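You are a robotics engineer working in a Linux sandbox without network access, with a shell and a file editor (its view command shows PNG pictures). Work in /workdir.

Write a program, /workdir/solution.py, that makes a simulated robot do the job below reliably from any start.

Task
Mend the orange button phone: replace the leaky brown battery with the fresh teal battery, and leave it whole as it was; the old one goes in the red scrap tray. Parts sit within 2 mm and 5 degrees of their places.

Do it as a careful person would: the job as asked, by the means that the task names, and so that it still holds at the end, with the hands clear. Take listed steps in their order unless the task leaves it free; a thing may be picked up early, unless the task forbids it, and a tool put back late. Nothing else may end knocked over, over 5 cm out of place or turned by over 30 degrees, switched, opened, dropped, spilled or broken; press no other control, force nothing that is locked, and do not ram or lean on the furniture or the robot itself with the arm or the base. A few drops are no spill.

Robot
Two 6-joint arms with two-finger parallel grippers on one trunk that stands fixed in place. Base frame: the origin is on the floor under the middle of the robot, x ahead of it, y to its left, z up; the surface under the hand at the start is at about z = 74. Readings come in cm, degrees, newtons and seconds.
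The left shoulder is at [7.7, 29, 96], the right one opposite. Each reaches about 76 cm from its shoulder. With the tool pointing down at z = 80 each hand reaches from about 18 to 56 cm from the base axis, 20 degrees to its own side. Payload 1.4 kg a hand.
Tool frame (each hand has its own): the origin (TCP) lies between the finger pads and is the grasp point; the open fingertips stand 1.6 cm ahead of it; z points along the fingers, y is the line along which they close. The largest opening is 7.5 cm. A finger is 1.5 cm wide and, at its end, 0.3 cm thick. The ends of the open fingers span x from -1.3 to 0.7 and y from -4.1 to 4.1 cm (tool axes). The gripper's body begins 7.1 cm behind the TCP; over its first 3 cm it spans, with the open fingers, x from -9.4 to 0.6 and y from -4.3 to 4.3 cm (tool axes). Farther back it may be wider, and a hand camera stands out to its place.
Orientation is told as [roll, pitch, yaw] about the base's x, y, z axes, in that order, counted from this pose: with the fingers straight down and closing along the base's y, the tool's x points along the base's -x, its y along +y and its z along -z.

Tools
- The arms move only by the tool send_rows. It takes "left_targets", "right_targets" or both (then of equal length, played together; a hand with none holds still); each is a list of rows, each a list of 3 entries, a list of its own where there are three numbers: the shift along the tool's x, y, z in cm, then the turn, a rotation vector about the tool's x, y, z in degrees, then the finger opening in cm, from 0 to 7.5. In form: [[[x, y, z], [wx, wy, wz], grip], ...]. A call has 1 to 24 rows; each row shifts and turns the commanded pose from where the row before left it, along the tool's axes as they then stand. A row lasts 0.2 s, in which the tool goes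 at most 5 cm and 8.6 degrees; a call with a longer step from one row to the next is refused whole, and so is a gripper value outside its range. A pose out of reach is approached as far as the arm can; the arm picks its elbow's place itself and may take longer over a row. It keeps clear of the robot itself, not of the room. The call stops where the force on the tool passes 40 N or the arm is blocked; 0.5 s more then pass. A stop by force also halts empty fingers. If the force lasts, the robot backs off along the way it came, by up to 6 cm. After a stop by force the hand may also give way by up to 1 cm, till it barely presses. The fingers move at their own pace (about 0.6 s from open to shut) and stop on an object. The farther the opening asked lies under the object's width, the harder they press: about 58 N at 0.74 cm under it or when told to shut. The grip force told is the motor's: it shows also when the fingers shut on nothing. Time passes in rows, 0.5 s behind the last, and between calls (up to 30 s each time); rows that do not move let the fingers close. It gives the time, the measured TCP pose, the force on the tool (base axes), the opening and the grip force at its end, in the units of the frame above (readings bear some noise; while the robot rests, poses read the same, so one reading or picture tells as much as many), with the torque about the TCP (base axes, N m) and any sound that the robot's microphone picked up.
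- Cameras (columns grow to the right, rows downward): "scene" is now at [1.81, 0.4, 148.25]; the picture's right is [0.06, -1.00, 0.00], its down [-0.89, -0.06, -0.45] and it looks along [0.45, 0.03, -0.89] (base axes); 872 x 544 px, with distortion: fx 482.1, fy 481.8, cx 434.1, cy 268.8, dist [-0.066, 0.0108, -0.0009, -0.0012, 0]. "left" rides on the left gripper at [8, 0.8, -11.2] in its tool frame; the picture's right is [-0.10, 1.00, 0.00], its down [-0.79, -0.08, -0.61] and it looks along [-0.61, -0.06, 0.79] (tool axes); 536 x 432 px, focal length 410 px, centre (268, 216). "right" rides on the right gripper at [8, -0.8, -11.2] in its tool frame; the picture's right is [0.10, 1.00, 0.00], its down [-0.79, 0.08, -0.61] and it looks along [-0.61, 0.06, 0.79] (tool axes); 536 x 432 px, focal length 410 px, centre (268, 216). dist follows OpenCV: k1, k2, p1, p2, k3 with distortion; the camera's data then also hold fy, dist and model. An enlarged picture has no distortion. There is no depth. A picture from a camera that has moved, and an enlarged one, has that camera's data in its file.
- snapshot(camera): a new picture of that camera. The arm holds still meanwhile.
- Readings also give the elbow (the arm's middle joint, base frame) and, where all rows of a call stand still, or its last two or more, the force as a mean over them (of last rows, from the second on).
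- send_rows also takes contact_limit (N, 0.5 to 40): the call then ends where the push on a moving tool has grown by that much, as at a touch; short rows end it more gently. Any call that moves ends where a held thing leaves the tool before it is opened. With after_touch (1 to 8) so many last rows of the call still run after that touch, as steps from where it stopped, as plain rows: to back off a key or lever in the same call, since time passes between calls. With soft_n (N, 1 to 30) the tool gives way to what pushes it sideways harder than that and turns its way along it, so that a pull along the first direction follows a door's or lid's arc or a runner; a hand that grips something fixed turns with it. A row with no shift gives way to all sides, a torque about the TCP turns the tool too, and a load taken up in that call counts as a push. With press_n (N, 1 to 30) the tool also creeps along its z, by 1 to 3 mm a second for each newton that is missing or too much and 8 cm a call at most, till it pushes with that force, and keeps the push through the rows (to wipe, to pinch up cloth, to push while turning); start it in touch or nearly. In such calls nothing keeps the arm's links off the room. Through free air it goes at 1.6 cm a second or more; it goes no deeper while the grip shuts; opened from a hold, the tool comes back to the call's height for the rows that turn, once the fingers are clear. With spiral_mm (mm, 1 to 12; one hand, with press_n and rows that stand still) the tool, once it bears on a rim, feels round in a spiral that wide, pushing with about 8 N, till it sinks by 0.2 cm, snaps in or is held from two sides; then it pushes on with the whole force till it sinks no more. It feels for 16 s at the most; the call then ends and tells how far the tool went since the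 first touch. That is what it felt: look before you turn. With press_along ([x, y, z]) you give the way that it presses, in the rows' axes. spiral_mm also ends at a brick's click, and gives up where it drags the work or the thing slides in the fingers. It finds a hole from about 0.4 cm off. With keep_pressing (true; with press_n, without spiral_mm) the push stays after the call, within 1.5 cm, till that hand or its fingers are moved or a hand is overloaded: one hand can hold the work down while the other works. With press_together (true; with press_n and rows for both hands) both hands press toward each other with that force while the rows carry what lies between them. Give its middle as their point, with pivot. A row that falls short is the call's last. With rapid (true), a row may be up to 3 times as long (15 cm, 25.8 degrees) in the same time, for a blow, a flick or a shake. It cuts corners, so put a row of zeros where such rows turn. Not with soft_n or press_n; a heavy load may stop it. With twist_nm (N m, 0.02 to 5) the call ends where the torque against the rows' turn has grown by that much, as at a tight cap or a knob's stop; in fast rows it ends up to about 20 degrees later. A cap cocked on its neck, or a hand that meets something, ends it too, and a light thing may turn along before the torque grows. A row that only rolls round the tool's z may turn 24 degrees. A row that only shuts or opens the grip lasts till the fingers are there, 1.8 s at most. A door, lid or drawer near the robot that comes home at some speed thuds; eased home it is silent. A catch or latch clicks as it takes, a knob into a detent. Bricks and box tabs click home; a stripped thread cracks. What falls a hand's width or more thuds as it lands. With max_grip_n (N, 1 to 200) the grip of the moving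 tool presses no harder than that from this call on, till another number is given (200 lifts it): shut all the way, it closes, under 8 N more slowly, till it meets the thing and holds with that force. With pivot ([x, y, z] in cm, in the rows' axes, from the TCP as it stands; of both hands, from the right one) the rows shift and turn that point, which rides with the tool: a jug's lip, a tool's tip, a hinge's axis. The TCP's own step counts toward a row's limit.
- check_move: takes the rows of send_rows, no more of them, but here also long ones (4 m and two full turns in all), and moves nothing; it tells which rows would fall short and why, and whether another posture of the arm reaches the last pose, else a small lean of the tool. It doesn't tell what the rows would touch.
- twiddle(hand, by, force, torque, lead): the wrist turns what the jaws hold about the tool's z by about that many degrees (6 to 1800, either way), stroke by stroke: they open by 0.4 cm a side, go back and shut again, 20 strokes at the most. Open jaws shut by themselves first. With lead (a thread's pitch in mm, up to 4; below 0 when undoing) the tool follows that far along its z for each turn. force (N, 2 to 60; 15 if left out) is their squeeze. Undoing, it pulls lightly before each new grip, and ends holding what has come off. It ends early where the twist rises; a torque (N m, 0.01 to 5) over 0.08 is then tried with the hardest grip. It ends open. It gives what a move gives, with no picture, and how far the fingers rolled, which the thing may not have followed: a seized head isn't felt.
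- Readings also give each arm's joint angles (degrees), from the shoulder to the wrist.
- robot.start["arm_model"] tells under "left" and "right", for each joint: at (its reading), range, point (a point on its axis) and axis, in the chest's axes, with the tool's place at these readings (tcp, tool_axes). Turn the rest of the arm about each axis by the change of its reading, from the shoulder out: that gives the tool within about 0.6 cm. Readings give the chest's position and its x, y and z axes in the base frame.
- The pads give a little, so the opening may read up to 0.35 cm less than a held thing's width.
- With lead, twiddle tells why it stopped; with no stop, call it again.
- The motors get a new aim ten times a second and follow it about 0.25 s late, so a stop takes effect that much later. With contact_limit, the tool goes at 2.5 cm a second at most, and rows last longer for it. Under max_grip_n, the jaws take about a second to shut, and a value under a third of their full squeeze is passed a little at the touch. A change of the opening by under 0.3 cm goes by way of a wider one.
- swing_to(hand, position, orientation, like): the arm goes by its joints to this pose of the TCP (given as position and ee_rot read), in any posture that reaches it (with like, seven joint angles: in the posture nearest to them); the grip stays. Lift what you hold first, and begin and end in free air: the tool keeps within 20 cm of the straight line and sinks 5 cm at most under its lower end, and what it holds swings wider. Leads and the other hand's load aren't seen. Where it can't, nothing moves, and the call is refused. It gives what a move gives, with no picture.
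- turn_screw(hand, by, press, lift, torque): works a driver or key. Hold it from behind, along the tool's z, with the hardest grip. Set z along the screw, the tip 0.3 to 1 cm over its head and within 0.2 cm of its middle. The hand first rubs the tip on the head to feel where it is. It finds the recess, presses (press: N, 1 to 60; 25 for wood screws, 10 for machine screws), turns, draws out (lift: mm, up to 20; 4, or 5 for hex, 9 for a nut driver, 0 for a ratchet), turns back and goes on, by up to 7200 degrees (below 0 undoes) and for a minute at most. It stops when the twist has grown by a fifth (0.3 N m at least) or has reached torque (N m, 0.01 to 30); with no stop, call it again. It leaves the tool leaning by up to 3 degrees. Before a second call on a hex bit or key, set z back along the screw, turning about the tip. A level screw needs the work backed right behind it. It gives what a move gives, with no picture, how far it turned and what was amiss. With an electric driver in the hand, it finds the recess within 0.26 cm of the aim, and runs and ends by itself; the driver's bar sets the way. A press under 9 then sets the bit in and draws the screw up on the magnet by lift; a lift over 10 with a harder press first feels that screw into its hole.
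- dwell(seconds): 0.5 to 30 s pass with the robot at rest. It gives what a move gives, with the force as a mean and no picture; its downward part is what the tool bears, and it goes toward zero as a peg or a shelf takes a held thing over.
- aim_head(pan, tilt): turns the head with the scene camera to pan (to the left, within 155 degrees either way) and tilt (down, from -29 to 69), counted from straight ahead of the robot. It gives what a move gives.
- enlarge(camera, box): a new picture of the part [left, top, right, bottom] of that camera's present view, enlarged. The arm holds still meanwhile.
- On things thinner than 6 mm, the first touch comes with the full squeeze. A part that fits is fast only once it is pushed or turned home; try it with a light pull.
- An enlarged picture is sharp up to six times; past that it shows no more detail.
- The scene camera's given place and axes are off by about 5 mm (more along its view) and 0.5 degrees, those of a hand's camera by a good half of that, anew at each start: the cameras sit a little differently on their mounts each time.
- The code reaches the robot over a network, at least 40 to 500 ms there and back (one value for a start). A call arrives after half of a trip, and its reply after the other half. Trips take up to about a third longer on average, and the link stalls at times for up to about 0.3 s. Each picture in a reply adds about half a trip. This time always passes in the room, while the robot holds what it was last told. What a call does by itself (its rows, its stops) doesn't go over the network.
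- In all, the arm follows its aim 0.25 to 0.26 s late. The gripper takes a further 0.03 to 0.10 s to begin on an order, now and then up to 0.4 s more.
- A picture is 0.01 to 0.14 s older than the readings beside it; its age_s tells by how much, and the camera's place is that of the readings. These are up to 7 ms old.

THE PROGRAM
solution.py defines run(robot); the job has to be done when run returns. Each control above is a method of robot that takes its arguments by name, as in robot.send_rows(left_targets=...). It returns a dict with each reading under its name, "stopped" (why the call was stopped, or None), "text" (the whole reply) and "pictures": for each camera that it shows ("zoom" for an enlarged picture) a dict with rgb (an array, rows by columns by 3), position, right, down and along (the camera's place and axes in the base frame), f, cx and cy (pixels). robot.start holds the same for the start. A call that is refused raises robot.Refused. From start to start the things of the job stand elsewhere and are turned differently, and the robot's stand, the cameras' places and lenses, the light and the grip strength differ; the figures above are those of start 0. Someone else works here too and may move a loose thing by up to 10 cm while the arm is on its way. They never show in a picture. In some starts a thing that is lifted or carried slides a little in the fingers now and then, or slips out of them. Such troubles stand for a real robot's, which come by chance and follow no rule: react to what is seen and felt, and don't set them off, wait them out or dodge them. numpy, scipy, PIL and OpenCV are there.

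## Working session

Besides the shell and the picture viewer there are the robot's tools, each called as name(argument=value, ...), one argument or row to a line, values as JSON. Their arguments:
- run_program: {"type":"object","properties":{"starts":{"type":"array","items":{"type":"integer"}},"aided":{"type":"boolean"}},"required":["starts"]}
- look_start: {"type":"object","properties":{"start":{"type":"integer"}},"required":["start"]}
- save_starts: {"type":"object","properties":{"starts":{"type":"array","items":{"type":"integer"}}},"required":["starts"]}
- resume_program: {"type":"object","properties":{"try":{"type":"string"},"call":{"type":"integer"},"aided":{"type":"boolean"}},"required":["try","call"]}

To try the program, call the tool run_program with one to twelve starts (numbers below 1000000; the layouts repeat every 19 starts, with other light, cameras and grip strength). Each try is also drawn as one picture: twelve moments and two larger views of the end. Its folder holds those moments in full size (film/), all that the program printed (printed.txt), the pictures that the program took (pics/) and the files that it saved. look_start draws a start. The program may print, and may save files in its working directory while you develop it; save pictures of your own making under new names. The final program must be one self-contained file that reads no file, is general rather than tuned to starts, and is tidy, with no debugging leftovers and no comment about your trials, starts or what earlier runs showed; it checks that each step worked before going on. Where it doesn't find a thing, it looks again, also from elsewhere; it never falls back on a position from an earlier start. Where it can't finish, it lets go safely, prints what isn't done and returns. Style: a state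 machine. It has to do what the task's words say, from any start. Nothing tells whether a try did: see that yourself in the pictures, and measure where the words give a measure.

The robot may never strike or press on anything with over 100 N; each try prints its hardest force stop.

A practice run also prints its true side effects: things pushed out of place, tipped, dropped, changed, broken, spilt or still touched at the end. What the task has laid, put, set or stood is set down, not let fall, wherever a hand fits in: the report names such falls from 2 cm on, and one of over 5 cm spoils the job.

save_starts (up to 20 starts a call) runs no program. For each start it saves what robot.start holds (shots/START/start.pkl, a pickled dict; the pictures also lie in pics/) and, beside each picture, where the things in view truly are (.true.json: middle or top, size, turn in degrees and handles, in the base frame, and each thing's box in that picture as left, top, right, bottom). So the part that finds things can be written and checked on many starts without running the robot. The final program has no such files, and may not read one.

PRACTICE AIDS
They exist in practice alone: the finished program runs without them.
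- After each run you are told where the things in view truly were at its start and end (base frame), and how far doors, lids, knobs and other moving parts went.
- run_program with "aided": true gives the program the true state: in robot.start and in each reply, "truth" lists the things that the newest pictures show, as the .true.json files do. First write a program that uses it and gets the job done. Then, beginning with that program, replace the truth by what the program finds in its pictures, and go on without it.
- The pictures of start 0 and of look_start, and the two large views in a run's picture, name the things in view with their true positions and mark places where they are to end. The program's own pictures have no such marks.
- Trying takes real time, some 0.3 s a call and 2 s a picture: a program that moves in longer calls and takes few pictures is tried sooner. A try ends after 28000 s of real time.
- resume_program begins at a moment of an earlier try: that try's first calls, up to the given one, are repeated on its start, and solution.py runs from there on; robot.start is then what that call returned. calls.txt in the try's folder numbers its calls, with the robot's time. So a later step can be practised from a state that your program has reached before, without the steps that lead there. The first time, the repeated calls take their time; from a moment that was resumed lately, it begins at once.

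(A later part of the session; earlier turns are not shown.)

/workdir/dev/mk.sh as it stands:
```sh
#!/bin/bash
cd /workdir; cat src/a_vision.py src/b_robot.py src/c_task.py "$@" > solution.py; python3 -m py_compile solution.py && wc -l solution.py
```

```bash
cd /workdir && sed -n 420,460p src/c_task.py; cat src/a_vision.py | head -330
```

```text
        return State.DONE

    def recover(self):
        """Free the hands. A part that is surely loose goes to a free place; any other is set down where it is."""
        hand = self.hand
        if hand.part and self.failed is State.LIFT_COVER and self.link.catch != "pop":
            hand.lower()
        hand.other.park()
        if hand.part and self.failed in (*DELIVERY.values(), State.FASTEN_COVER) and self.link.catch != "snap":
            return State.PUT_ASIDE
        if hand.part:
            hand.set_down()
        elif hand.pose[2, 3] < TABLE + 7:
            hand.jaws(min(max(hand.opening, hand.asked_opening) + 0.5, 7.5), 3)
        return State.PREPARE if self.overview is None else State.SURVEY

    def give_up(self):
        for hand in (self.hand.other, self.hand):
            with suppress(Trouble):
                if hand.part:
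                    hand.set_down()
                hand.park()
        print("Not done:", ", ".join(f"the {part.name} is not in its place" for part in self.to_do) or "the last check")
        return State.DONE


def run(robot):
    repair, state = Repair(robot), State.PREPARE
    while state is not State.DONE:
        print(state.name)
        state = repair.step(state)
"""Mend the orange phone: cover off, old battery into the scrap tray, fresh battery in, cover on.

Units are cm, degrees and N; poses are 4 x 4 matrices. A thing's frame lies in the middle of its top face, with x
toward the phone's head and z up. The head camera finds things roughly. Each hand then measures them with its own
camera and moves relative to what it sees, so the errors of the arm's readings cancel.
"""
import re
from collections import Counter, namedtuple
from contextlib import suppress
from enum import Enum
from functools import partial
from itertools import chain, islice, product
from operator import attrgetter, itemgetter

import cv2
import numpy as np
from numpy.linalg import inv, norm
from scipy.ndimage import gaussian_filter1d
from scipy.spatial.transform import Rotation

TABLE = 74.0
# The stretch of table that is searched, and how near to the robot a hand can still get at a thing.
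BENCH_MIDDLE, BENCH_HALF, NEAREST = 44, (26, 46), 22.5
LEAFLET_WIDTH, LEAFLET_LEAN = 42, 30


class Trouble(Exception):
    """A step did not work out."""


class Blocked(Trouble):
    """The fingers have come down on something."""


# ---------------------------------------------------------------- poses

def frame(axes=np.eye(3), origin=(0, 0, 0)):
    pose = np.eye(4)
    pose[:3, :3], pose[:3, 3] = axes, origin
    return pose


def shift(x=0.0, y=0.0, z=0.0):
    return frame(origin=(x, y, z))


def turn(x=0.0, y=0.0, z=0.0):
    return frame(Rotation.from_rotvec([x, y, z], degrees=True).as_matrix())


def to_six(pose):
    """The pose as a shift and a rotation vector."""
    return np.r_[pose[:3, 3], Rotation.from_matrix(pose[:3, :3]).as_rotvec(degrees=True)]


def from_six(six):
    return shift(*six[:3]) @ turn(*six[3:])


def place(pose, points):
    return np.asarray(points) @ pose[:3, :3].T + pose[:3, 3]


def heading(pose):
    return np.degrees(np.arctan2(pose[1, 0], pose[0, 0]))


def lean(pose):
    return np.degrees(np.arccos(min(pose[2, 2], 1)))


def offset(pose, goal):
    """How far a pose is shifted and turned from its goal, in the axes that both are given in."""
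    return np.r_[pose[:3, 3] - goal[:3, 3], to_six(pose @ inv(goal))[3:]]


def displaced(pose, by):
    """The pose with this offset added."""
    return frame(turn(*by[3:])[:3, :3] @ pose[:3, :3], pose[:3, 3] + by[:3])


def apart(one, other):
    """The level distance between two poses."""
    return norm(one[:2, 3] - other[:2, 3])


FAR_AWAY = shift(200)


# ---------------------------------------------------------------- pictures

class View:
    """A picture with its camera's pose and a mask of what the robot itself hides."""

    def __init__(self, picture, pose=None):
        axes = np.array([picture["right"], picture["down"], picture["along"]]).T
        self.pose = frame(Rotation.from_matrix(axes).as_matrix(), picture["position"]) if pose is None else pose
        self.rgb = picture["rgb"].astype(np.float32)
        self.focal = picture["f"]
        self.centre = np.array([picture["cx"], picture["cy"]]) - 0.5
        self.radial = picture["dist"][:2] if "dist" in picture else (0, 0)
        self.hidden = np.zeros(self.rgb.shape[:2], np.uint8)

    def project(self, points):
        local = place(inv(self.pose), points)
        ray = local[..., :2] / np.maximum(local[..., 2:], 0.5)
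        r2 = np.minimum((ray ** 2).sum(-1, keepdims=True), 2)
        return self.centre + self.focal * ray * (1 + self.radial[0] * r2 + self.radial[1] * r2 ** 2)

    def sample(self, pixels):
        return cv2.remap(self.rgb, pixels.astype(np.float32), None, cv2.INTER_LINEAR, borderMode=cv2.BORDER_REPLICATE)

    def shows(self, pixels):
        height, width = self.hidden.shape
        column, row = np.moveaxis(np.round(pixels).astype(int), -1, 0)
        inside = (column >= 4) & (row >= 4) & (column < width - 4) & (row < height - 4)
        return inside & (self.hidden[row.clip(0, height - 1), column.clip(0, width - 1)] == 0)

    def hide(self, points):
        """Mask the convex hull of these points."""
        hull = cv2.convexHull(np.round(self.project(points)).astype(np.int32))
        cv2.fillConvexPoly(self.hidden, hull, 1)
        cv2.polylines(self.hidden, [hull], True, 1, 5)

    def hide_balls(self, balls):
        """Mask balls given as rows of x, y, z and radius."""
        depths = place(inv(self.pose), balls[:, :3])[:, 2]
        for pixel, depth, radius in zip(self.project(balls[:, :3]), depths, balls[:, 3]):
            if depth > radius:
                cv2.circle(self.hidden, np.round(pixel).astype(int).tolist(), int(self.focal * radius / depth), 1, -1)

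    def from_above(self, plane, half_x, half_y, cell):
        """A grid on this plane: its points, the colour masks there and where it is in sight."""
        x, y = np.meshgrid(np.arange(-half_x, half_x, cell), np.arange(-half_y, half_y, cell), indexing="ij")
        points = place(plane, np.stack([x, y, 0 * x], -1))
        pixels = self.project(points)
        return points, colours(self.sample(pixels), self.rgb[::8, ::8]), self.shows(pixels)

    def share(self, colour, plane, half_x, half_y):
        """The share of this colour in the visible part of a rectangle."""
        _, masks, seen = self.from_above(plane, half_x, half_y, 0.1)
        return masks[colour][seen].sum() / max(seen.sum(), 30)


def tints(rgb):
    """Red over green, green over blue, and brightness."""
    level = np.log(rgb + 12)
    return level[..., 0] - level[..., 1], level[..., 1] - level[..., 2], rgb.max(-1)


def white_balance(greys, sheen=0.0):
    """The channel gains that undo a clear colour cast in these samples of grey. sheen is the table's tint on them."""
    cast = np.median(-np.diff(np.log(greys.reshape(-1, 3) + 1)), 0) - sheen
    warm, yellow = cast - cast.clip(-0.04, 0.04)
    levels = np.exp([warm, 0, -yellow])
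    return levels.max() / levels


def table_like(warm, yellow, bright):
    return (abs(warm - 0.11) < 0.2) & (abs(yellow - 0.2) < 0.2) & (bright > 60)


def colours(rgb, whole):
    """Colour masks. Brown and white are much like the table, so they are judged against it in the whole picture.

    Where glare has burnt out a channel, the tint is stronger than it shows.
    """
    warm, yellow, bright = shown = tints(rgb)
    around = np.stack(tints(whole), -1).reshape(-1, 3)
    table = around[table_like(*around.T) & (around[:, 1] > 0.09) & (around[:, 2] > 90)]
    usual = np.median(np.vstack([table, [[0.1, 0.2, 170]] * 20]), 0)
    warmer, yellower, brighter = (tint - level for tint, level in zip(shown, usual))
    burnt = rgb > 249
    glowing, bluish = warm + 0.22 * burnt[..., 0], yellow - 0.07 * burnt[..., 2]
    return {
        "orange": (glowing > 0.3 + 0.25 * yellow) & (yellow > 0.3) | burnt[..., 0] & (yellow > 0.5),
        "red": (glowing > 0.5) & (yellow < 0.28),
        "teal": (warm < -0.22) & (bluish > -0.1),
        "dark": (abs(warm) < 0.3) & (abs(yellow) < 0.2) & (bright < 90),
        "table": table_like(*shown) | burnt.all(-1),
        "brown": (abs(warmer - 0.17) < 0.13) & (abs(yellower - 0.17) < 0.22) & (brighter < -12),
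        "white": (abs(warmer + 0.05) < 0.15) & (abs(yellower + 0.22) < 0.14) & (brighter > -60) | burnt.all(-1),
    }


# ---------------------------------------------------------------- edge models

# What sets the left side of an edge off from its right side. DULL is brown or grey on blue; LINE is a thin dark line.
WARM, COOL, DULL, ORANGE, GREEN, DARK, BRIGHT, LINE = range(8)


def contrast(rgb, kind):
    red, green, blue = np.moveaxis(np.log(rgb + 12), -1, 0)
    if kind in (WARM, COOL, DULL):
        return {WARM: 1, COOL: -1, DULL: 2}[kind] * (red - blue)
    if kind == ORANGE:
        return 1.4 * (green - blue) + 0.7 * (red - green)
    if kind == GREEN:
        return 2 * (green - blue) + 0.7 * (green - red)
    return (2 if kind == BRIGHT else -2) * np.log(rgb.sum(-1) + 36)


def line(start, end, kind, step=0.15, trim=0.1):
    """Edge samples, one a row: point, direction, kind."""
    start, length = np.array(start, float), norm(np.subtract(end, start))
    along = (end - start) / length
    spots = np.linspace(trim, length - trim, max(2, int(length / step)))[:, None]
    return np.c_[start + spots * along, np.tile([*along, kind], (len(spots), 1))]


def arc(x, y, z, radius, first, last, kind, step=0.12):
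    count = int(np.radians(last - first) * radius / step)
    angle = np.radians(first + (last - first) * (np.arange(count) + 0.5) / count)
    cos, sin, one = np.cos(angle), np.sin(angle), np.ones(count)
    return np.c_[x + radius * cos, y + radius * sin, z * one, -sin, cos, 0 * one, kind * one]


def label(x0, x1, y0, y1, z, kind):
    corners = [(x0, y0, z), (x1, y0, z), (x1, y1, z), (x0, y1, z)]
    return np.vstack([line(corners[i - 1], corners[i], kind, 0.1, 0.06) for i in range(4)])


def outline(x0, x1, half, r0, r1, kind, z=0.0):
    """A rectangle whose corners at x0 and x1 are rounded by r0 and r1."""
    edges = [line((x0 + r0, -half, z), (x1 - r1, -half, z), kind), line((x1, r1 - half, z), (x1, half - r1, z), kind),
             line((x1 - r1, half, z), (x0 + r0, half, z), kind), line((x0, half - r0, z), (x0, r0 - half, z), kind)]
    corners = ((x1 - r1, r1 - half, r1, -90), (x1 - r1, half - r1, r1, 0),
               (x0 + r0, half - r0, r0, 90), (x0 + r0, r0 - half, r0, 180))
    return np.vstack(edges + [arc(x, y, z, r, first, first + 90, kind, 0.08) for x, y, r, first in corners if r])


def facing(edges, eye):
    """How squarely the wall under each edge faces the eye."""
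    sight = eye - edges[:, :3]
    return (edges[:, 4] * sight[:, 0] - edges[:, 3] * sight[:, 1]) / norm(sight, axis=1)


def silhouette(edges, eye, depth):
    """The outline of a slab with this top: walls that face the eye show their lower edge."""
    edges = edges.copy()
    edges[facing(edges, eye) > 0, 2] -= depth
    return edges


LENS_X = 4.32
LENS = arc(LENS_X, 0, 0, 0.65, 0, 360, DARK)
SEAM = line((2.0, -2.3, 0), (2.0, 2.3, 0), LINE)
PLUS_MARK = label(1.4, 1.8, -1.5, -0.3, -0.17, WARM)
RIBS = np.vstack([line((x, -1, 0), (x, 1, 0), DARK) for x in (-2.98, -2.67, -2.36)])


def closed_phone_edges(eye):
    return np.vstack([silhouette(outline(-5.6, 5.6, 2.4, 0.7, 0.7, ORANGE), eye, 0.77), SEAM, LENS])


def open_phone_edges(chassis, eye):
    head = outline(2.03, 5.6, 2.4, 0, 0.7, ORANGE)
    head = head[(head[:, 4] > -0.999) | (facing(head, eye) < 0)]
    upper, lower = (outline(-5.58, 5.6, 2.3, 0.7, 0.7, chassis, z) for z in (-0.72, -1.42))
    body = np.vstack([upper[facing(upper, eye) < -0.03], lower[facing(lower, eye) > 0.2]])
    return np.vstack([silhouette(head, eye, 0.77), LENS, PLUS_MARK, body[body[:, 0] < 1]])


def cover_edges(eye):
    return silhouette(outline(-3.8, 3.8, 2.4, 0.7, 0, ORANGE), eye, 0.77)


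def cover_on_phone_edges(eye):
    """Against the phone's head, the cover's upper end does not show."""
    edges = cover_edges(eye)
    return edges[edges[:, 4] < 0.999]


def battery_edges(wrapper, barcode, eye):
    """Walls that face the eye are left out: their lower edge is lost in shadow or in the bay."""
    edges = outline(-2.65, 2.27, 1.7, 0, 0, wrapper)
    edges = edges[np.where(edges[:, 4] > 0.999, edges[:, 1] > -0.2, facing(edges, eye) < 0.03)]
    return np.vstack([edges, label(2.28, 2.65, -1.51, -0.3, 0, WARM), label(-2.185, -1.444, -1.377, 0.33, 0, barcode)])


def finger_edges(opening):
    corners = np.array([[0.5, 0, 1.5], [0.5, 0.281, 1.61], [0.53, 0.748, -1.18], [0.57, 2.337, -5.1],
                        [-0.77, -0.024, 1.4], [-3.865, 0.128, -2.1]]) + [0, opening / 2, 0]
    stretches = ((1, 0, 0.05, 0.08), (2, 1, 0.13, 0.25), (3, 2, 0.2, 0.3), (4, 5, 0.3, 0.3))
    mirrored = corners * [1, -1, 1]
    return np.vstack([line(corners[a], corners[b], DARK, step, trim) for a, b, step, trim in stretches]
                     + [line(mirrored[b], mirrored[a], DARK, step, trim) for a, b, step, trim in stretches])


# top: usual height over the table; patches: stretches of the top face as (colour, from x, to x);
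# models: what its edges look like from a given eye, one for each kind of ground.
Thing = namedtuple("Thing", "name size top patches models")
CLOSED = Thing("closed phone", (11.2, 4.8, 1.5), 2.1, (("orange", -5.6, 5.6),), (closed_phone_edges,))
OPEN = Thing("open phone", (11.2, 4.8, 1.5), 2.1, (("orange", 2.0, 5.6), ("dark", -5.6, -4.2)),
             (partial(open_phone_edges, DULL), partial(open_phone_edges, DARK)))
COVER = Thing("cover", (7.6, 4.8, 0.77), 1.0, (("orange", -3.8, 3.8),), (cover_edges,))
COVER_ON_PHONE = COVER._replace(top=OPEN.top, models=(cover_edges, cover_on_phone_edges))
OLD = Thing("old battery", (5.3, 3.4, 0.55), 1.3, (("brown", -2.6, 2.6),),
            (partial(battery_edges, GREEN, BRIGHT), partial(battery_edges, DULL, BRIGHT)))
FRESH = Thing("fresh battery", (5.3, 3.4, 0.55), 1.3, (("teal", -2.6, 2.6),),
              (partial(battery_edges, GREEN, WARM), partial(battery_edges, COOL, WARM)))
TRAY = Thing("scrap tray", (15.0, 12.0, 3.0), 1.5, (("red", -7.5, 7.5),), ())
COVERS = (COVER, COVER_ON_PHONE)
PARTS = (OLD, FRESH, *COVERS)

# Where the parts belong, in the phone's frame.
BAY = shift(-1.44, 0, -0.23)
BACK = shift(-1.8, 0, 0)


def corners_of(thing, pose):
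    length, width, height = thing.size
    return place(pose, list(product((-length / 2, length / 2), (-width / 2, width / 2), (0, -height))))


# ---------------------------------------------------------------- finding things

Sighting = namedtuple("Sighting", "pose quality")
UNSEEN = Sighting(FAR_AWAY, 0.0)
# How many pixels an edge is sought across, round by round.
NEAR, MID, WIDE = (6, 3, 2), (14, 10, 6, 3, 2), (30, 20, 12, 6, 3, 2)
# How far a guessed pose may be off, along and about its own axes.
UNSURE, TRACKED = (2, 2, 1, 4, 4, 6), (0.5, 0.5, 0.2, 0.8, 0.8, 2)
HELD, SLIPPED = (0.2, 0.1, 0.15, 0.7, 1.5, 0.7), (1, 0.1, 0.5, 1.5, 10, 1.5)
# The quality of a fit: the share of its visible edge samples that match.
POOR, FAIR, GOOD, SURE = 0.6, 0.7, 0.8, 0.93
NUDGES = [from_six(1e-3 * axis) for axis in np.eye(6)]


def trace(view, edges, pose, reach):
```

```bash
cd /workdir && sed -n 330,520p src/a_vision.py; cat dev/proof.py
```

```text
def trace(view, edges, pose, reach):
    """Seek each edge sample across its edge, within reach pixels.

    Gives the pixels found, the normals, which samples are in sight and which of them have met an edge.
    """
    pixels = view.project(place(pose, edges[:, :3]))
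    along = view.project(place(pose, edges[:, :3] + 0.01 * edges[:, 3:6])) - pixels
    along /= norm(along, axis=1, keepdims=True) + 1e-12
    normals = np.c_[-along[:, 1], along[:, 0]]
    offsets = np.arange(-reach - 3, reach + 3.01, 0.5)
    grid = pixels[:, None] + offsets[None, :, None] * normals[:, None]
    profile = sum(view.sample(grid + side * along[:, None]) for side in (-1.5, 0, 1.5)) / 3
    value = np.zeros(profile.shape[:2])
    for kind in np.unique(edges[:, 6]):
        value[edges[:, 6] == kind] = contrast(profile[edges[:, 6] == kind], kind)
    is_line = edges[:, 6] == LINE
    ridge, step = value[:, 6:-6] - np.maximum(value[:, 1:-11], value[:, 11:-1]), value[:, 3:-9] - value[:, 9:-3]
    response = gaussian_filter1d(np.where(is_line[:, None], ridge, step), 1, axis=1) * view.shows(grid[:, 6:-6])
    best = np.argmax(response * (1 - 0.4 * (offsets[6:-6] / reach) ** 2), 1)
    index = np.arange(len(edges))

    window = profile[index[:, None], best[:, None] + np.arange(13)]
    ramp = np.einsum("nkc,nc->nk", window, window[:, :2].mean(1) - window[:, -2:].mean(1))
    slope = np.clip(ramp[:, :-1] - ramp[:, 1:], 0, None) ** 2 + 1e-9
    light = window.sum(2)
    dip = np.clip(np.minimum(light[:, :2].mean(1), light[:, -2:].mean(1))[:, None] - light, 0, None) ** 2 + 1e-9
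    fine = np.where(is_line, dip @ (np.arange(13) - 6) / dip.sum(1), slope @ (np.arange(12) - 5.5) / slope.sum(1))
    seen = view.shows(pixels)
    found = pixels + (offsets[6 + best] + 0.5 * fine)[:, None] * normals
    return found, normals, seen, seen & (response[index, best] > 0.15)


def fit(view, model, guess, reaches, doubt):
    """Fit an edge model to the view by robust least squares. An unsure guess needs more of its edges in sight."""
    pose = guess
    for reach in reaches:
        stiffness = (reach / np.array(doubt, float)) ** 2
        edges = model(place(inv(pose), view.pose[:3, 3]))
        found, normals, seen, met = trace(view, edges, pose, reach)

        def misses(trial):
            return ((view.project(place(trial, edges[:, :3])) - found) * normals).sum(1)

        for round_ in range(4):
            miss = misses(pose)
            slopes = np.stack([(misses(pose @ nudge) - miss) / 1e-3 for nudge in NUDGES], 1)
            weights = met / (1 + (miss / max(0.5, 0.5 * reach * 0.6 ** round_)) ** 2)
            normal = slopes.T @ (weights[:, None] * slopes) + np.diag(stiffness)
            pull = slopes.T @ (weights * miss) + stiffness * to_six(inv(guess) @ pose)
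            pose = pose @ from_six(-np.linalg.solve(normal, pull))
    return Sighting(pose, (met & (abs(misses(pose)) < 1)).sum() / max(seen.sum(), 60 if doubt is UNSURE else 40))


def best_of(sightings):
    """The best sighting; a convincing one ends the search."""
    best = UNSEEN
    for sighting in sightings:
        best = max(best, sighting, key=attrgetter("quality"))
        if best.quality > SURE:
            break
    return best


def follow(view, thing, last, doubt):
    """Fit the thing near its last pose, seeking farther only if needed."""
    return best_of(fit(view, model, last, reaches, doubt) for reaches in (MID, NEAR, WIDE) for model in thing.models)


def improve(view, thing, sighting):
    """A partial fit may cling to a wrong edge: try it with either end swung aside, shifted, or leaning on something."""
    end = 0.35 * thing.size[0]
    swings = [shift(x) @ turn(z=angle) @ shift(-x) for x in (end, -end) for angle in (5, -5)]
    shifts = [shift(0.6), shift(-0.6), shift(y=0.6), shift(y=-0.6)]
    leans = [turn(x, y) for x, y in product((0, 12, -12, 26, -26), (0, 12, -12))]
    rounds = [(swings + shifts, MID, 0), (leans, WIDE, 0.04), (leans[:9], MID, 0.04)]
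    for changes, reaches, gain in rounds if thing in PARTS else rounds[:1]:
        if 0.15 < sighting.quality < SURE:
            other = best_of(fit(view, model, sighting.pose @ change, reaches, UNSURE)
                            for change in changes for model in thing.models)
            sighting = other if other.quality > sighting.quality + gain else sighting
    return sighting


def spot(view, thing, centre, half_x, half_y, least=0.45, cell=0.25):
    """Match the thing's colour patches in a top view. Yields level poses, the likeliest first."""
    points, masks, seen = view.from_above(shift(*centre), half_x, half_y, cell)
    votes = {colour: np.where(seen, 2.0 * masks[colour] - 1, 0).astype(np.float32) for colour, _, _ in thing.patches}
    radius = int((norm(thing.size[:2]) / 2 + 1.5) / cell)
    x, y = np.mgrid[-radius:radius + 1, -radius:radius + 1] * cell
    angles = np.arange(-90, 90 if len(thing.patches) == 1 else 270, 5)
    scores = np.zeros((len(angles), *seen.shape), np.float32)
    for score, angle in zip(scores, np.radians(angles)):
        along, across = x * np.cos(angle) + y * np.sin(angle), y * np.cos(angle) - x * np.sin(angle)
        for colour, x0, x1 in thing.patches:
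            outside = np.maximum(np.maximum(x0 - along, along - x1), abs(across) - thing.size[1] / 2)
            inner, ring = outside < 0, (outside > 0.1) & (outside < 1.1)
            kernel = (inner / inner.sum() - ring / ring.sum()) / (2 * len(thing.patches))
            score += cv2.filter2D(votes[colour], -1, kernel.astype(np.float32), borderType=cv2.BORDER_CONSTANT)
    while scores.max() >= least:
        k, i, j = np.unravel_index(scores.argmax(), scores.shape)
        yield Sighting(shift(*points[i, j]) @ turn(z=angles[k]), float(scores[k, i, j]))
        scores[:, norm(points - points[i, j], axis=2) < thing.size[1]] = 0


def find_leaflet(view, cell=0.2):
    """A frame in the middle of the leaflet's foot. The sheet leans back from there, and x points away behind it.

    The foot is the nearest long straight line behind which the picture turns white.
    """
    points, masks, seen = view.from_above(shift(BENCH_MIDDLE + 10, 0, TABLE), *BENCH_HALF, cell)
    white = masks["white"] & seen
    onsets = points[1:-1][seen[:-2] & ~white[:-2] & white[1:-1] & white[2:]]
    distances, lines = np.arange(0, 100, cell), []
    for across in (turn(z=angle) for angle in np.arange(-30, 30, 0.5)):
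        lengths = np.convolve(np.histogram(onsets @ across[:3, 0], distances)[0], [cell] * 3, "same")
        lines += [(min(length, LEAFLET_WIDTH) - 0.5 * distance, across @ shift(distance, 0, TABLE))
                  for length, distance in zip(lengths, distances[1:]) if length > 0.6 * LEAFLET_WIDTH]
    if not lines:
        return FAR_AWAY
    _, foot = max(lines, key=itemgetter(0))
    x, y, _ = place(inv(foot), onsets).T
    return foot @ shift(y=np.median(y[abs(x) < 3 * cell])) @ turn(y=LEAFLET_LEAN)


def distance_from(leaflet, points):
    """How far points are from the leaflet and the space behind it."""
    x, y, _ = np.moveaxis(place(inv(leaflet), points), -1, 0)
    return np.hypot(np.maximum(-x, 0), np.maximum(abs(y) - LEAFLET_WIDTH / 2 - 2, 0))


def free_places(view, near, leaflet, cell=0.5):
    """Points of bare table for a part, well clear of the leaflet. Near, roomy and easily seen ones come first."""
    points, masks, seen = view.from_above(shift(BENCH_MIDDLE, 0, TABLE), *BENCH_HALF, cell)
    bare = cv2.medianBlur(np.uint8(masks["table"] & seen), 3)
    room = cv2.distanceTransform(np.pad(bare, 1), cv2.DIST_L2, 5)[1:-1, 1:-1] * cell
    free = (room > 5.2) & (distance_from(leaflet, points) > 11)
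    points, room = points[::2, ::2][free[::2, ::2]], room[::2, ::2][free[::2, ::2]]
    cramped = 5 * np.maximum(7 - room, 0) + 1.5 * np.maximum(NEAREST + 9 - points[:, 0], 0)
    return points[np.argsort(norm(points[:, :2] - near[:2, 3], axis=1) + cramped)]


def likeness(view, thing, sighting):
    """Outlines are much the same both ways round, so the phone's lens and the cover's ribs count as well."""
    if thing is CLOSED:
        head, foot = (view.share("dark", sighting.pose @ shift(x), 0.4, 0.4) for x in (LENS_X, -LENS_X))
        return sighting.quality + 0.3 * (head - foot)
    return sighting.quality + (0.2 * trace(view, RIBS, sighting.pose, 6)[3].mean() if thing in COVERS else 0)


def bears_lens(view, pose):
    """Whether a supposed cover is in truth the upper part of the phone."""
    return any(view.share("dark", pose @ shift(x), 0.5, 0.5) > 0.3 for x in (2.5, -2.5))


def recognise(view, thing, rough):
    """Fit the thing's edges around a rough pose, either way round."""
    tries = list(product((0, -0.4, 0.4, -0.8, 0.8), (MID, WIDE), thing.models))
    ways = [best_of(fit(view, model, rough @ turn(z=way) @ shift(x), reaches, UNSURE) for x, reaches, model in tries)
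            for way in (0, 180)]
    found = max((improve(view, thing, way) for way in ways), key=partial(likeness, view, thing))
    return UNSEEN if thing in COVERS and bears_lens(view, found.pose) else found


def has_colour(view, thing, pose):
    """Whether enough of the thing is in sight there, in its own colour."""
    colour, first, last = thing.patches[0]
    _, masks, seen = view.from_above(pose @ shift((first + last) / 2), (last - first) / 2, thing.size[1] / 2, 0.1)
    return (masks[colour] & seen).mean() > 0.25


def search(view, thing, centre, radius, most=4):
    """Yields sightings of the thing around this point."""
    for rough in islice(spot(view, thing, centre, radius, radius, least=0.25), most):
        found = recognise(view, thing, rough.pose) if thing.models else rough
        if found.quality and has_colour(view, thing, found.pose):
            yield found


def holds_old_battery(view, tray, cell=0.2):
    """Whether there is a brown patch inside the tray's red outline."""
    _, masks, seen = view.from_above(tray, 11, 11, cell)
    red = cv2.medianBlur(np.uint8(masks["red"] & seen), 3)
    outlines, _ = cv2.findContours(red, cv2.RETR_EXTERNAL, cv2.CHAIN_APPROX_SIMPLE)
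    if not outlines:
        return False
    inside = cv2.fillConvexPoly(np.zeros_like(red), cv2.convexHull(max(outlines, key=cv2.contourArea)), 1)
    return (cv2.erode(inside, np.ones((7, 7))) & masks["brown"] & seen).sum() * cell ** 2 > 3
import glob,sys,os,cv2,numpy as np
runs=sorted(sum((glob.glob('/workdir/runs/%s*'%a) for a in sys.argv[1:]),[])); tiles=[]
for run in runs:
    fs=sorted(glob.glob(run+'/pics/*.png'),key=lambda f:int(os.path.basename(f).split('_')[0]))
    hand=lambda f:'left' in os.path.basename(f) or 'right' in os.path.basename(f)
    i=max(k for k,f in enumerate(fs) if hand(f))
    while hand(fs[i-1]): i-=1
    zoom=[f for f in fs if 'zoom' in f][-1]; scene=[f for f in fs if 'scene' in f and 'zoom' not in f][-1]
    a=cv2.resize(cv2.imread(fs[i])[:300,118:418],(220,220)); b=cv2.imread(zoom); h,w=b.shape[:2]; b=cv2.resize(b[:,(w-h)//2:(w+h)//2],(220,220),interpolation=cv2.INTER_AREA)
    c=cv2.resize(cv2.imread(scene)[110:440,190:640],(300,220),interpolation=cv2.INTER_AREA)
    t=np.hstack([a,b,c]); cv2.putText(t,run.split('start')[1],(3,18),0,0.6,(255,255,255),2); tiles.append(t)
if len(tiles)%2: tiles.append(tiles[0]*0)
cv2.imwrite('/workdir/v/proof.jpg',np.vstack([np.hstack(tiles[i:i+2]) for i in range(0,len(tiles),2)]))
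```

```bash
cd /workdir && dev/mk.sh && awk 'length>120' solution.py | wc -l; grep -n "truth\|open(\|imwrite\|dbg\|log\.txt" solution.py; python3 -m pyflakes solution.py 2>&1 | head; cp solution.py v/solution_068.py
```

```text
1443 solution.py
0
480:    """Whether a supposed cover is in truth the upper part of the phone."""
python3.13: No module named pyflakes
```

run_program(
  starts=[6025,8000,8001,8002,8003,8004,8005,8006,8007,8008,8009,8010],
)

```text
start 6025: the program ran to its end; ended at 273 s after 216 calls; force stops 0; side effects: none; picture: runs/068_start6025/film.png
truly, at the start (base frame, cm): orange button phone middle [42.8, -2.8, 75.3], turned -113.0 degrees; fresh teal battery middle [46.6, -13.8, 75.6], turned -98.0 degrees; orange battery cover middle [41.2, -2.1, 75.7], turned -113.0 degrees; scrap top [56.4, 14.7, 74.4], turned -77.0 degrees; blue repair pad middle [44.5, -7.2, 74.6], turned -98.0 degrees; red scrap tray middle [56.4, 14.7, 75.5], turned -77.0 degrees
truly, at the end (base frame, cm): orange button phone middle [42.7, -2.9, 75.3], turned -112.0 degrees; orange battery cover middle [41.0, -2.2, 75.7], turned -112.0 degrees; leaky brown battery middle [56.6, 14.9, 74.7], turned -92.0 degrees; scrap top [56.4, 14.7, 74.4], turned -77.0 degrees; blue repair pad middle [44.5, -7.2, 74.6], turned -98.0 degrees; red scrap tray middle [56.4, 14.7, 75.5], turned -77.0 degrees
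PREPARE
SURVEY
LIFT_COVER
PUT_ASIDE
SURVEY
FIND_PART
TAKE_PART
SCRAP_OLD
SURVEY
FIND_PART
TAKE_PART
SEAT_FRESH
SURVEY
FIND_PART
TAKE_PART
SEAT_COVER
FASTEN_COVER
SURVEY
INSPECT
The phone has its fresh battery and is closed; the old battery is in the scrap tray.

start 8000: the program ran to its end; ended at 299 s after 230 calls; force stops 0; side effects: none; picture: runs/068_start8000/film.png
truly, at the start (base frame, cm): orange button phone middle [37.1, -4.2, 75.3], turned -127.0 degrees; fresh teal battery middle [37.8, -16.9, 75.6], turned -115.0 degrees; orange battery cover middle [35.7, -3.2, 75.7], turned -127.0 degrees; scrap top [27.7, 19.2, 74.4], turned -91.0 degrees; blue repair pad middle [37.7, -10.0, 74.6], turned -115.0 degrees; red scrap tray middle [27.7, 19.2, 75.5], turned -91.0 degrees; battery leaflet middle [69.7, -0.2, 87.3], turned -95.0 degrees
truly, at the end (base frame, cm): orange button phone middle [36.5, -3.5, 75.3], turned -127.0 degrees; orange battery cover middle [35.0, -2.4, 75.7], turned -127.0 degrees; leaky brown battery middle [28.6, 18.5, 74.7], turned -114.0 degrees; scrap top [27.7, 19.2, 74.4], turned -91.0 degrees; red scrap tray middle [27.7, 19.2, 75.5], turned -91.0 degrees; blue repair pad middle [37.7, -10.0, 74.6], turned -115.0 degrees
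PREPARE
SURVEY
LIFT_COVER
PUT_ASIDE
SURVEY
FIND_PART
TAKE_PART
SCRAP_OLD
  trouble: the old battery left the fingers
RECOVER
SURVEY
FIND_PART
TAKE_PART
SCRAP_OLD
SURVEY
FIND_PART
TAKE_PART
SEAT_FRESH
SURVEY
FIND_PART
TAKE_PART
SEAT_COVER
FASTEN_COVER
SURVEY
INSPECT
The phone has its fresh battery and is closed; the old battery is in the scrap tray.

start 8001: the program ran to its end; ended at 380 s after 310 calls; force stops 0; side effects: none; picture: runs/068_start8001/film.png
truly, at the start (base frame, cm): orange button phone middle [42.8, -2.8, 75.3], turned -113.0 degrees; fresh teal battery middle [46.6, -13.8, 75.6], turned -98.0 degrees; orange battery cover middle [41.2, -2.1, 75.7], turned -113.0 degrees; scrap top [56.4, 14.7, 74.4], turned -77.0 degrees; blue repair pad middle [44.5, -7.2, 74.6], turned -98.0 degrees; red scrap tray middle [56.4, 14.7, 75.5], turned -77.0 degrees
truly, at the end (base frame, cm): orange button phone middle [42.6, -2.5, 75.3], turned -113.0 degrees; orange battery cover middle [40.9, -1.8, 75.7], turned -113.0 degrees; leaky brown battery middle [57.2, 14.7, 74.7], turned -92.0 degrees; scrap top [56.4, 14.7, 74.4], turned -77.0 degrees; blue repair pad middle [44.5, -7.2, 74.6], turned -98.0 degrees; red scrap tray middle [56.4, 14.7, 75.5], turned -77.0 degrees
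PREPARE
SURVEY
LIFT_COVER
PUT_ASIDE
SURVEY
FIND_PART
TAKE_PART
SCRAP_OLD
SURVEY
FIND_PART
TAKE_PART
SEAT_FRESH
  trouble: the fresh battery does not lie in its bay
RECOVER
SURVEY
FIND_PART
TAKE_PART
PUT_ASIDE
SURVEY
FIND_PART
TAKE_PART
SEAT_FRESH
SURVEY
FIND_PART
TAKE_PART
SEAT_COVER
FASTEN_COVER
SURVEY
INSPECT
The phone has its fresh battery and is closed; the old battery is in the scrap tray.

start 8002: the program ran to its end; ended at 287 s after 203 calls; force stops 0; side effects: none; picture: runs/068_start8002/film.png
truly, at the start (base frame, cm): orange button phone middle [38.1, -11.9, 75.3], turned -75.0 degrees; fresh teal battery middle [39.3, -17.6, 75.6], turned -72.0 degrees; orange battery cover middle [36.4, -12.4, 75.7], turned -75.0 degrees; scrap top [37.7, 18.1, 74.4], turned -111.0 degrees; blue repair pad middle [34.5, -12.6, 74.6], turned -72.0 degrees; red scrap tray middle [37.7, 18.1, 75.5], turned -111.0 degrees; battery leaflet middle [63.7, -12.1, 87.3], turned -87.0 degrees
truly, at the end (base frame, cm): orange button phone middle [38.0, -12.0, 75.3], turned -76.0 degrees; orange battery cover middle [36.3, -12.4, 75.7], turned -76.0 degrees; leaky brown battery middle [37.1, 17.2, 74.7], turned -39.0 degrees; scrap top [37.7, 18.1, 74.4], turned -112.0 degrees; red scrap tray middle [37.7, 18.1, 75.5], turned -112.0 degrees; blue repair pad middle [34.5, -12.6, 74.6], turned -72.0 degrees
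PREPARE
SURVEY
LIFT_COVER
PUT_ASIDE
SURVEY
FIND_PART
TAKE_PART
SCRAP_OLD
SURVEY
FIND_PART
TAKE_PART
SEAT_FRESH
SURVEY
FIND_PART
TAKE_PART
SEAT_COVER
FASTEN_COVER
SURVEY
INSPECT
The phone has its fresh battery and is closed; the old battery is in the scrap tray.

start 8003: the program ran to its end; ended at 429 s after 295 calls; force stops 0; side effects: none; picture: runs/068_start8003/film.png
truly, at the start (base frame, cm): orange button phone middle [38.1, -7.1, 75.3], turned -136.0 degrees; fresh teal battery middle [38.9, -19.4, 75.6], turned -118.0 degrees; orange battery cover middle [36.8, -5.9, 75.7], turned -136.0 degrees; scrap top [45.0, 19.9, 74.4], turned -127.0 degrees; blue repair pad middle [39.1, -12.5, 74.6], turned -118.0 degrees; red scrap tray middle [45.0, 19.9, 75.5], turned -127.0 degrees; battery leaflet middle [69.5, -14.0, 87.3], turned -92.0 degrees
truly, at the end (base frame, cm): orange button phone middle [38.6, -7.8, 75.3], turned -138.0 degrees; orange battery cover middle [37.4, -6.4, 75.7], turned -139.0 degrees; leaky brown battery middle [45.8, 21.0, 74.7], turned -87.0 degrees; scrap top [45.0, 19.9, 74.4], turned -127.0 degrees; red scrap tray middle [45.0, 19.9, 75.5], turned -127.0 degrees; blue repair pad middle [39.1, -12.5, 74.6], turned -118.0 degrees
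PREPARE
SURVEY
LIFT_COVER
PUT_ASIDE
SURVEY
FIND_PART
TAKE_PART
SCRAP_OLD
SURVEY
FIND_PART
TAKE_PART
SEAT_FRESH
SURVEY
FIND_PART
TAKE_PART
SEAT_COVER
  trouble: the cover left the fingers
RECOVER
SURVEY
FIND_PART
TAKE_PART
PUT_ASIDE
SURVEY
FIND_PART
TAKE_PART
SEAT_COVER
FASTEN_COVER
SURVEY
INSPECT
The phone has its fresh battery and is closed; the old battery is in the scrap tray.

start 8004: the program ran to its end; ended at 243 s after 213 calls; force stops 0; side effects: none; picture: runs/068_start8004/film.png
truly, at the start (base frame, cm): orange button phone middle [42.8, -4.7, 75.3], turned -71.0 degrees; fresh teal battery middle [47.5, -12.9, 75.6], turned -59.0 degrees; orange battery cover middle [41.1, -5.3, 75.7], turned -71.0 degrees; scrap top [48.6, 25.4, 74.4], turned -63.0 degrees; blue repair pad middle [41.7, -9.1, 74.6], turned -59.0 degrees; red scrap tray middle [48.6, 25.4, 75.5], turned -63.0 degrees
truly, at the end (base frame, cm): orange button phone middle [42.4, -5.3, 75.3], turned -69.0 degrees; orange battery cover middle [40.7, -5.9, 75.7], turned -69.0 degrees; leaky brown battery middle [49.5, 24.5, 74.7], turned -91.0 degrees; scrap top [48.6, 25.4, 74.4], turned -63.0 degrees; red scrap tray middle [48.6, 25.4, 75.5], turned -63.0 degrees; blue repair pad middle [41.8, -9.1, 74.6], turned -59.0 degrees
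PREPARE
SURVEY
LIFT_COVER
PUT_ASIDE
SURVEY
FIND_PART
TAKE_PART
SCRAP_OLD
SURVEY
FIND_PART
TAKE_PART
SEAT_FRESH
SURVEY
FIND_PART
TAKE_PART
SEAT_COVER
FASTEN_COVER
SURVEY
INSPECT
The phone has its fresh battery and is closed; the old battery is in the scrap tray.

start 8005: the program ran to its end; ended at 291 s after 214 calls; force stops 0; side effects: none; picture: runs/068_start8005/film.png
truly, at the start (base frame, cm): orange button phone middle [41.1, -11.3, 75.3], turned -71.0 degrees; fresh teal battery middle [49.3, -21.3, 75.6], turned -81.0 degrees; orange battery cover middle [39.4, -11.9, 75.7], turned -71.0 degrees; scrap top [33.2, 10.1, 74.4], turned -92.0 degrees; red scrap tray middle [33.2, 10.1, 75.5], turned -92.0 degrees; blue repair pad middle [45.4, -15.6, 74.6], turned -81.0 degrees; battery leaflet middle [73.1, -18.0, 87.3], turned -96.0 degrees
truly, at the end (base frame, cm): orange button phone middle [40.8, -11.5, 75.3], turned -70.0 degrees; fresh teal battery middle [39.5, -12.0, 75.6], turned -70.0 degrees; orange battery cover middle [39.1, -12.1, 75.7], turned -70.0 degrees; leaky brown battery middle [33.2, 10.0, 74.7], turned -139.0 degrees; scrap top [33.2, 10.1, 74.4], turned -92.0 degrees; red scrap tray middle [33.2, 10.1, 75.5], turned -92.0 degrees; blue repair pad middle [45.4, -15.6, 74.6], turned -81.0 degrees
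PREPARE
SURVEY
LIFT_COVER
PUT_ASIDE
SURVEY
FIND_PART
TAKE_PART
SCRAP_OLD
SURVEY
FIND_PART
TAKE_PART
SEAT_FRESH
SURVEY
FIND_PART
TAKE_PART
SEAT_COVER
FASTEN_COVER
SURVEY
INSPECT
The phone has its fresh battery and is closed; the old battery is in the scrap tray.

start 8006: the program ran to its end; ended at 313 s after 209 calls; force stops 0; side effects: none; picture: runs/068_start8006/film.png
truly, at the start (base frame, cm): orange button phone middle [50.0, -6.2, 75.3], turned -100.0 degrees; fresh teal battery middle [45.8, -14.0, 75.6], turned -113.0 degrees; orange battery cover middle [48.2, -5.9, 75.7], turned -100.0 degrees; scrap top [58.2, 16.9, 74.4], turned -97.0 degrees; blue repair pad middle [45.5, -7.1, 74.6], turned -113.0 degrees; red scrap tray middle [58.2, 16.9, 75.5], turned -97.0 degrees
truly, at the end (base frame, cm): orange button phone middle [49.8, -6.3, 75.3], turned -99.0 degrees; orange battery cover middle [48.1, -6.0, 75.7], turned -98.0 degrees; leaky brown battery middle [59.9, 17.3, 74.7], turned -94.0 degrees; scrap top [58.2, 16.9, 74.4], turned -97.0 degrees; blue repair pad middle [45.5, -7.1, 74.6], turned -113.0 degrees; red scrap tray middle [58.2, 16.9, 75.5], turned -97.0 degrees
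PREPARE
SURVEY
LIFT_COVER
PUT_ASIDE
SURVEY
FIND_PART
TAKE_PART
SCRAP_OLD
SURVEY
FIND_PART
TAKE_PART
SEAT_FRESH
SURVEY
FIND_PART
TAKE_PART
SEAT_COVER
FASTEN_COVER
SURVEY
INSPECT
The phone has its fresh battery and is closed; the old battery is in the scrap tray.

start 8007: the program ran to its end; ended at 300 s after 201 calls; force stops 0; side effects: none; picture: runs/068_start8007/film.png
truly, at the start (base frame, cm): orange button phone middle [31.0, -16.6, 75.3], turned -128.0 degrees; fresh teal battery middle [29.7, -29.6, 75.6], turned -125.0 degrees; orange battery cover middle [29.6, -15.5, 75.7], turned -128.0 degrees; scrap top [26.4, 6.1, 74.4], turned -55.0 degrees; red scrap tray middle [26.4, 6.1, 75.5], turned -55.0 degrees; blue repair pad middle [30.8, -22.8, 74.6], turned -125.0 degrees; battery leaflet middle [65.6, -15.9, 87.3], turned -85.0 degrees
truly, at the end (base frame, cm): orange button phone middle [31.0, -15.9, 75.3], turned -128.0 degrees; orange battery cover middle [29.5, -14.8, 75.7], turned -127.0 degrees; leaky brown battery middle [27.5, 5.5, 74.7], turned -92.0 degrees; scrap top [26.4, 6.1, 74.4], turned -55.0 degrees; blue repair pad middle [30.8, -22.8, 74.6], turned -125.0 degrees; red scrap tray middle [26.4, 6.1, 75.5], turned -55.0 degrees
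PREPARE
SURVEY
LIFT_COVER
PUT_ASIDE
SURVEY
FIND_PART
TAKE_PART
SCRAP_OLD
SURVEY
FIND_PART
TAKE_PART
SEAT_FRESH
SURVEY
FIND_PART
TAKE_PART
SEAT_COVER
FASTEN_COVER
SURVEY
INSPECT
The phone has its fresh battery and is closed; the old battery is in the scrap tray.

start 8008: the program ran to its end; ended at 258 s after 231 calls; force stops 0; side effects: none; picture: runs/068_start8008/film.png
truly, at the start (base frame, cm): orange button phone middle [38.0, -1.7, 75.3], turned -85.0 degrees; fresh teal battery middle [45.1, -8.6, 75.6], turned -75.0 degrees; orange battery cover middle [36.2, -1.9, 75.7], turned -85.0 degrees; scrap top [25.4, 19.5, 74.4], turned -71.0 degrees; red scrap tray middle [25.4, 19.5, 75.5], turned -71.0 degrees; blue repair pad middle [40.6, -3.4, 74.6], turned -75.0 degrees; battery leaflet middle [68.6, -6.1, 87.3], turned -84.0 degrees
truly, at the end (base frame, cm): orange button phone middle [38.1, -2.2, 75.3], turned -83.0 degrees; orange battery cover middle [36.3, -2.4, 75.7], turned -84.0 degrees; leaky brown battery middle [25.8, 18.8, 74.7], turned -89.0 degrees; scrap top [25.4, 19.5, 74.4], turned -71.0 degrees; red scrap tray middle [25.4, 19.5, 75.5], turned -71.0 degrees; blue repair pad middle [40.6, -3.4, 74.6], turned -75.0 degrees
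PREPARE
SURVEY
LIFT_COVER
PUT_ASIDE
SURVEY
FIND_PART
TAKE_PART
SCRAP_OLD
SURVEY
FIND_PART
TAKE_PART
SEAT_FRESH
SURVEY
FIND_PART
TAKE_PART
SEAT_COVER
FASTEN_COVER
SURVEY
INSPECT
The phone has its fresh battery and is closed; the old battery is in the scrap tray.

start 8009: the program ran to its end; ended at 280 s after 204 calls; force stops 0; side effects: none; picture: runs/068_start8009/film.png
truly, at the start (base frame, cm): orange button phone middle [39.6, -19.3, 75.3], turned -81.0 degrees; fresh teal battery middle [49.0, -25.5, 75.6], turned -75.0 degrees; orange battery cover middle [37.8, -19.6, 75.7], turned -81.0 degrees; scrap top [38.9, 5.0, 74.4], turned -103.0 degrees; red scrap tray middle [38.9, 5.0, 75.5], turned -103.0 degrees; blue repair pad middle [44.5, -20.3, 74.6], turned -75.0 degrees
truly, at the end (base frame, cm): orange button phone middle [39.5, -19.9, 75.3], turned -88.0 degrees; fresh teal battery middle [38.0, -19.9, 75.6], turned -88.0 degrees; orange battery cover middle [37.7, -19.9, 75.7], turned -88.0 degrees; leaky brown battery middle [40.2, 5.6, 74.7], turned -138.0 degrees; scrap top [38.8, 4.9, 74.4], turned -103.0 degrees; blue repair pad middle [44.5, -20.3, 74.6], turned -75.0 degrees; red scrap tray middle [38.8, 4.9, 75.5], turned -103.0 degrees
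PREPARE
SURVEY
LIFT_COVER
PUT_ASIDE
SURVEY
FIND_PART
TAKE_PART
SCRAP_OLD
SURVEY
FIND_PART
TAKE_PART
SEAT_FRESH
SURVEY
FIND_PART
TAKE_PART
SEAT_COVER
FASTEN_COVER
SURVEY
INSPECT
The phone has its fresh battery and is closed; the old battery is in the scrap tray.

start 8010: the program ran to its end; ended at 232 s after 204 calls; force stops 0; side effects: none; picture: runs/068_start8010/film.png
truly, at the start (base frame, cm): orange button phone middle [42.0, -8.7, 75.3], turned -114.0 degrees; fresh teal battery middle [41.6, -16.2, 75.6], turned -105.0 degrees; orange battery cover middle [40.4, -8.0, 75.7], turned -114.0 degrees; blue repair pad middle [40.3, -9.5, 74.6], turned -105.0 degrees; red scrap tray middle [40.6, 16.3, 75.5], turned -84.0 degrees; battery leaflet middle [66.7, -10.3, 87.3], turned -92.0 degrees
truly, at the end (base frame, cm): orange button phone middle [41.9, -8.4, 75.3], turned -115.0 degrees; orange battery cover middle [40.2, -7.7, 75.7], turned -115.0 degrees; leaky brown battery middle [41.3, 16.1, 74.7], turned -87.0 degrees; scrap top [40.6, 16.3, 74.4], turned -84.0 degrees; red scrap tray middle [40.6, 16.3, 75.5], turned -84.0 degrees; blue repair pad middle [40.3, -9.4, 74.6], turned -105.0 degrees
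PREPARE
SURVEY
LIFT_COVER
PUT_ASIDE
SURVEY
FIND_PART
TAKE_PART
SCRAP_OLD
SURVEY
FIND_PART
TAKE_PART
SEAT_FRESH
SURVEY
FIND_PART
TAKE_PART
SEAT_COVER
FASTEN_COVER
SURVEY
INSPECT
The phone has its fresh battery and is closed; the old battery is in the scrap tray.
```

```bash
cd /workdir && python3 dev/proof.py 068
```

```text
(no output)
```

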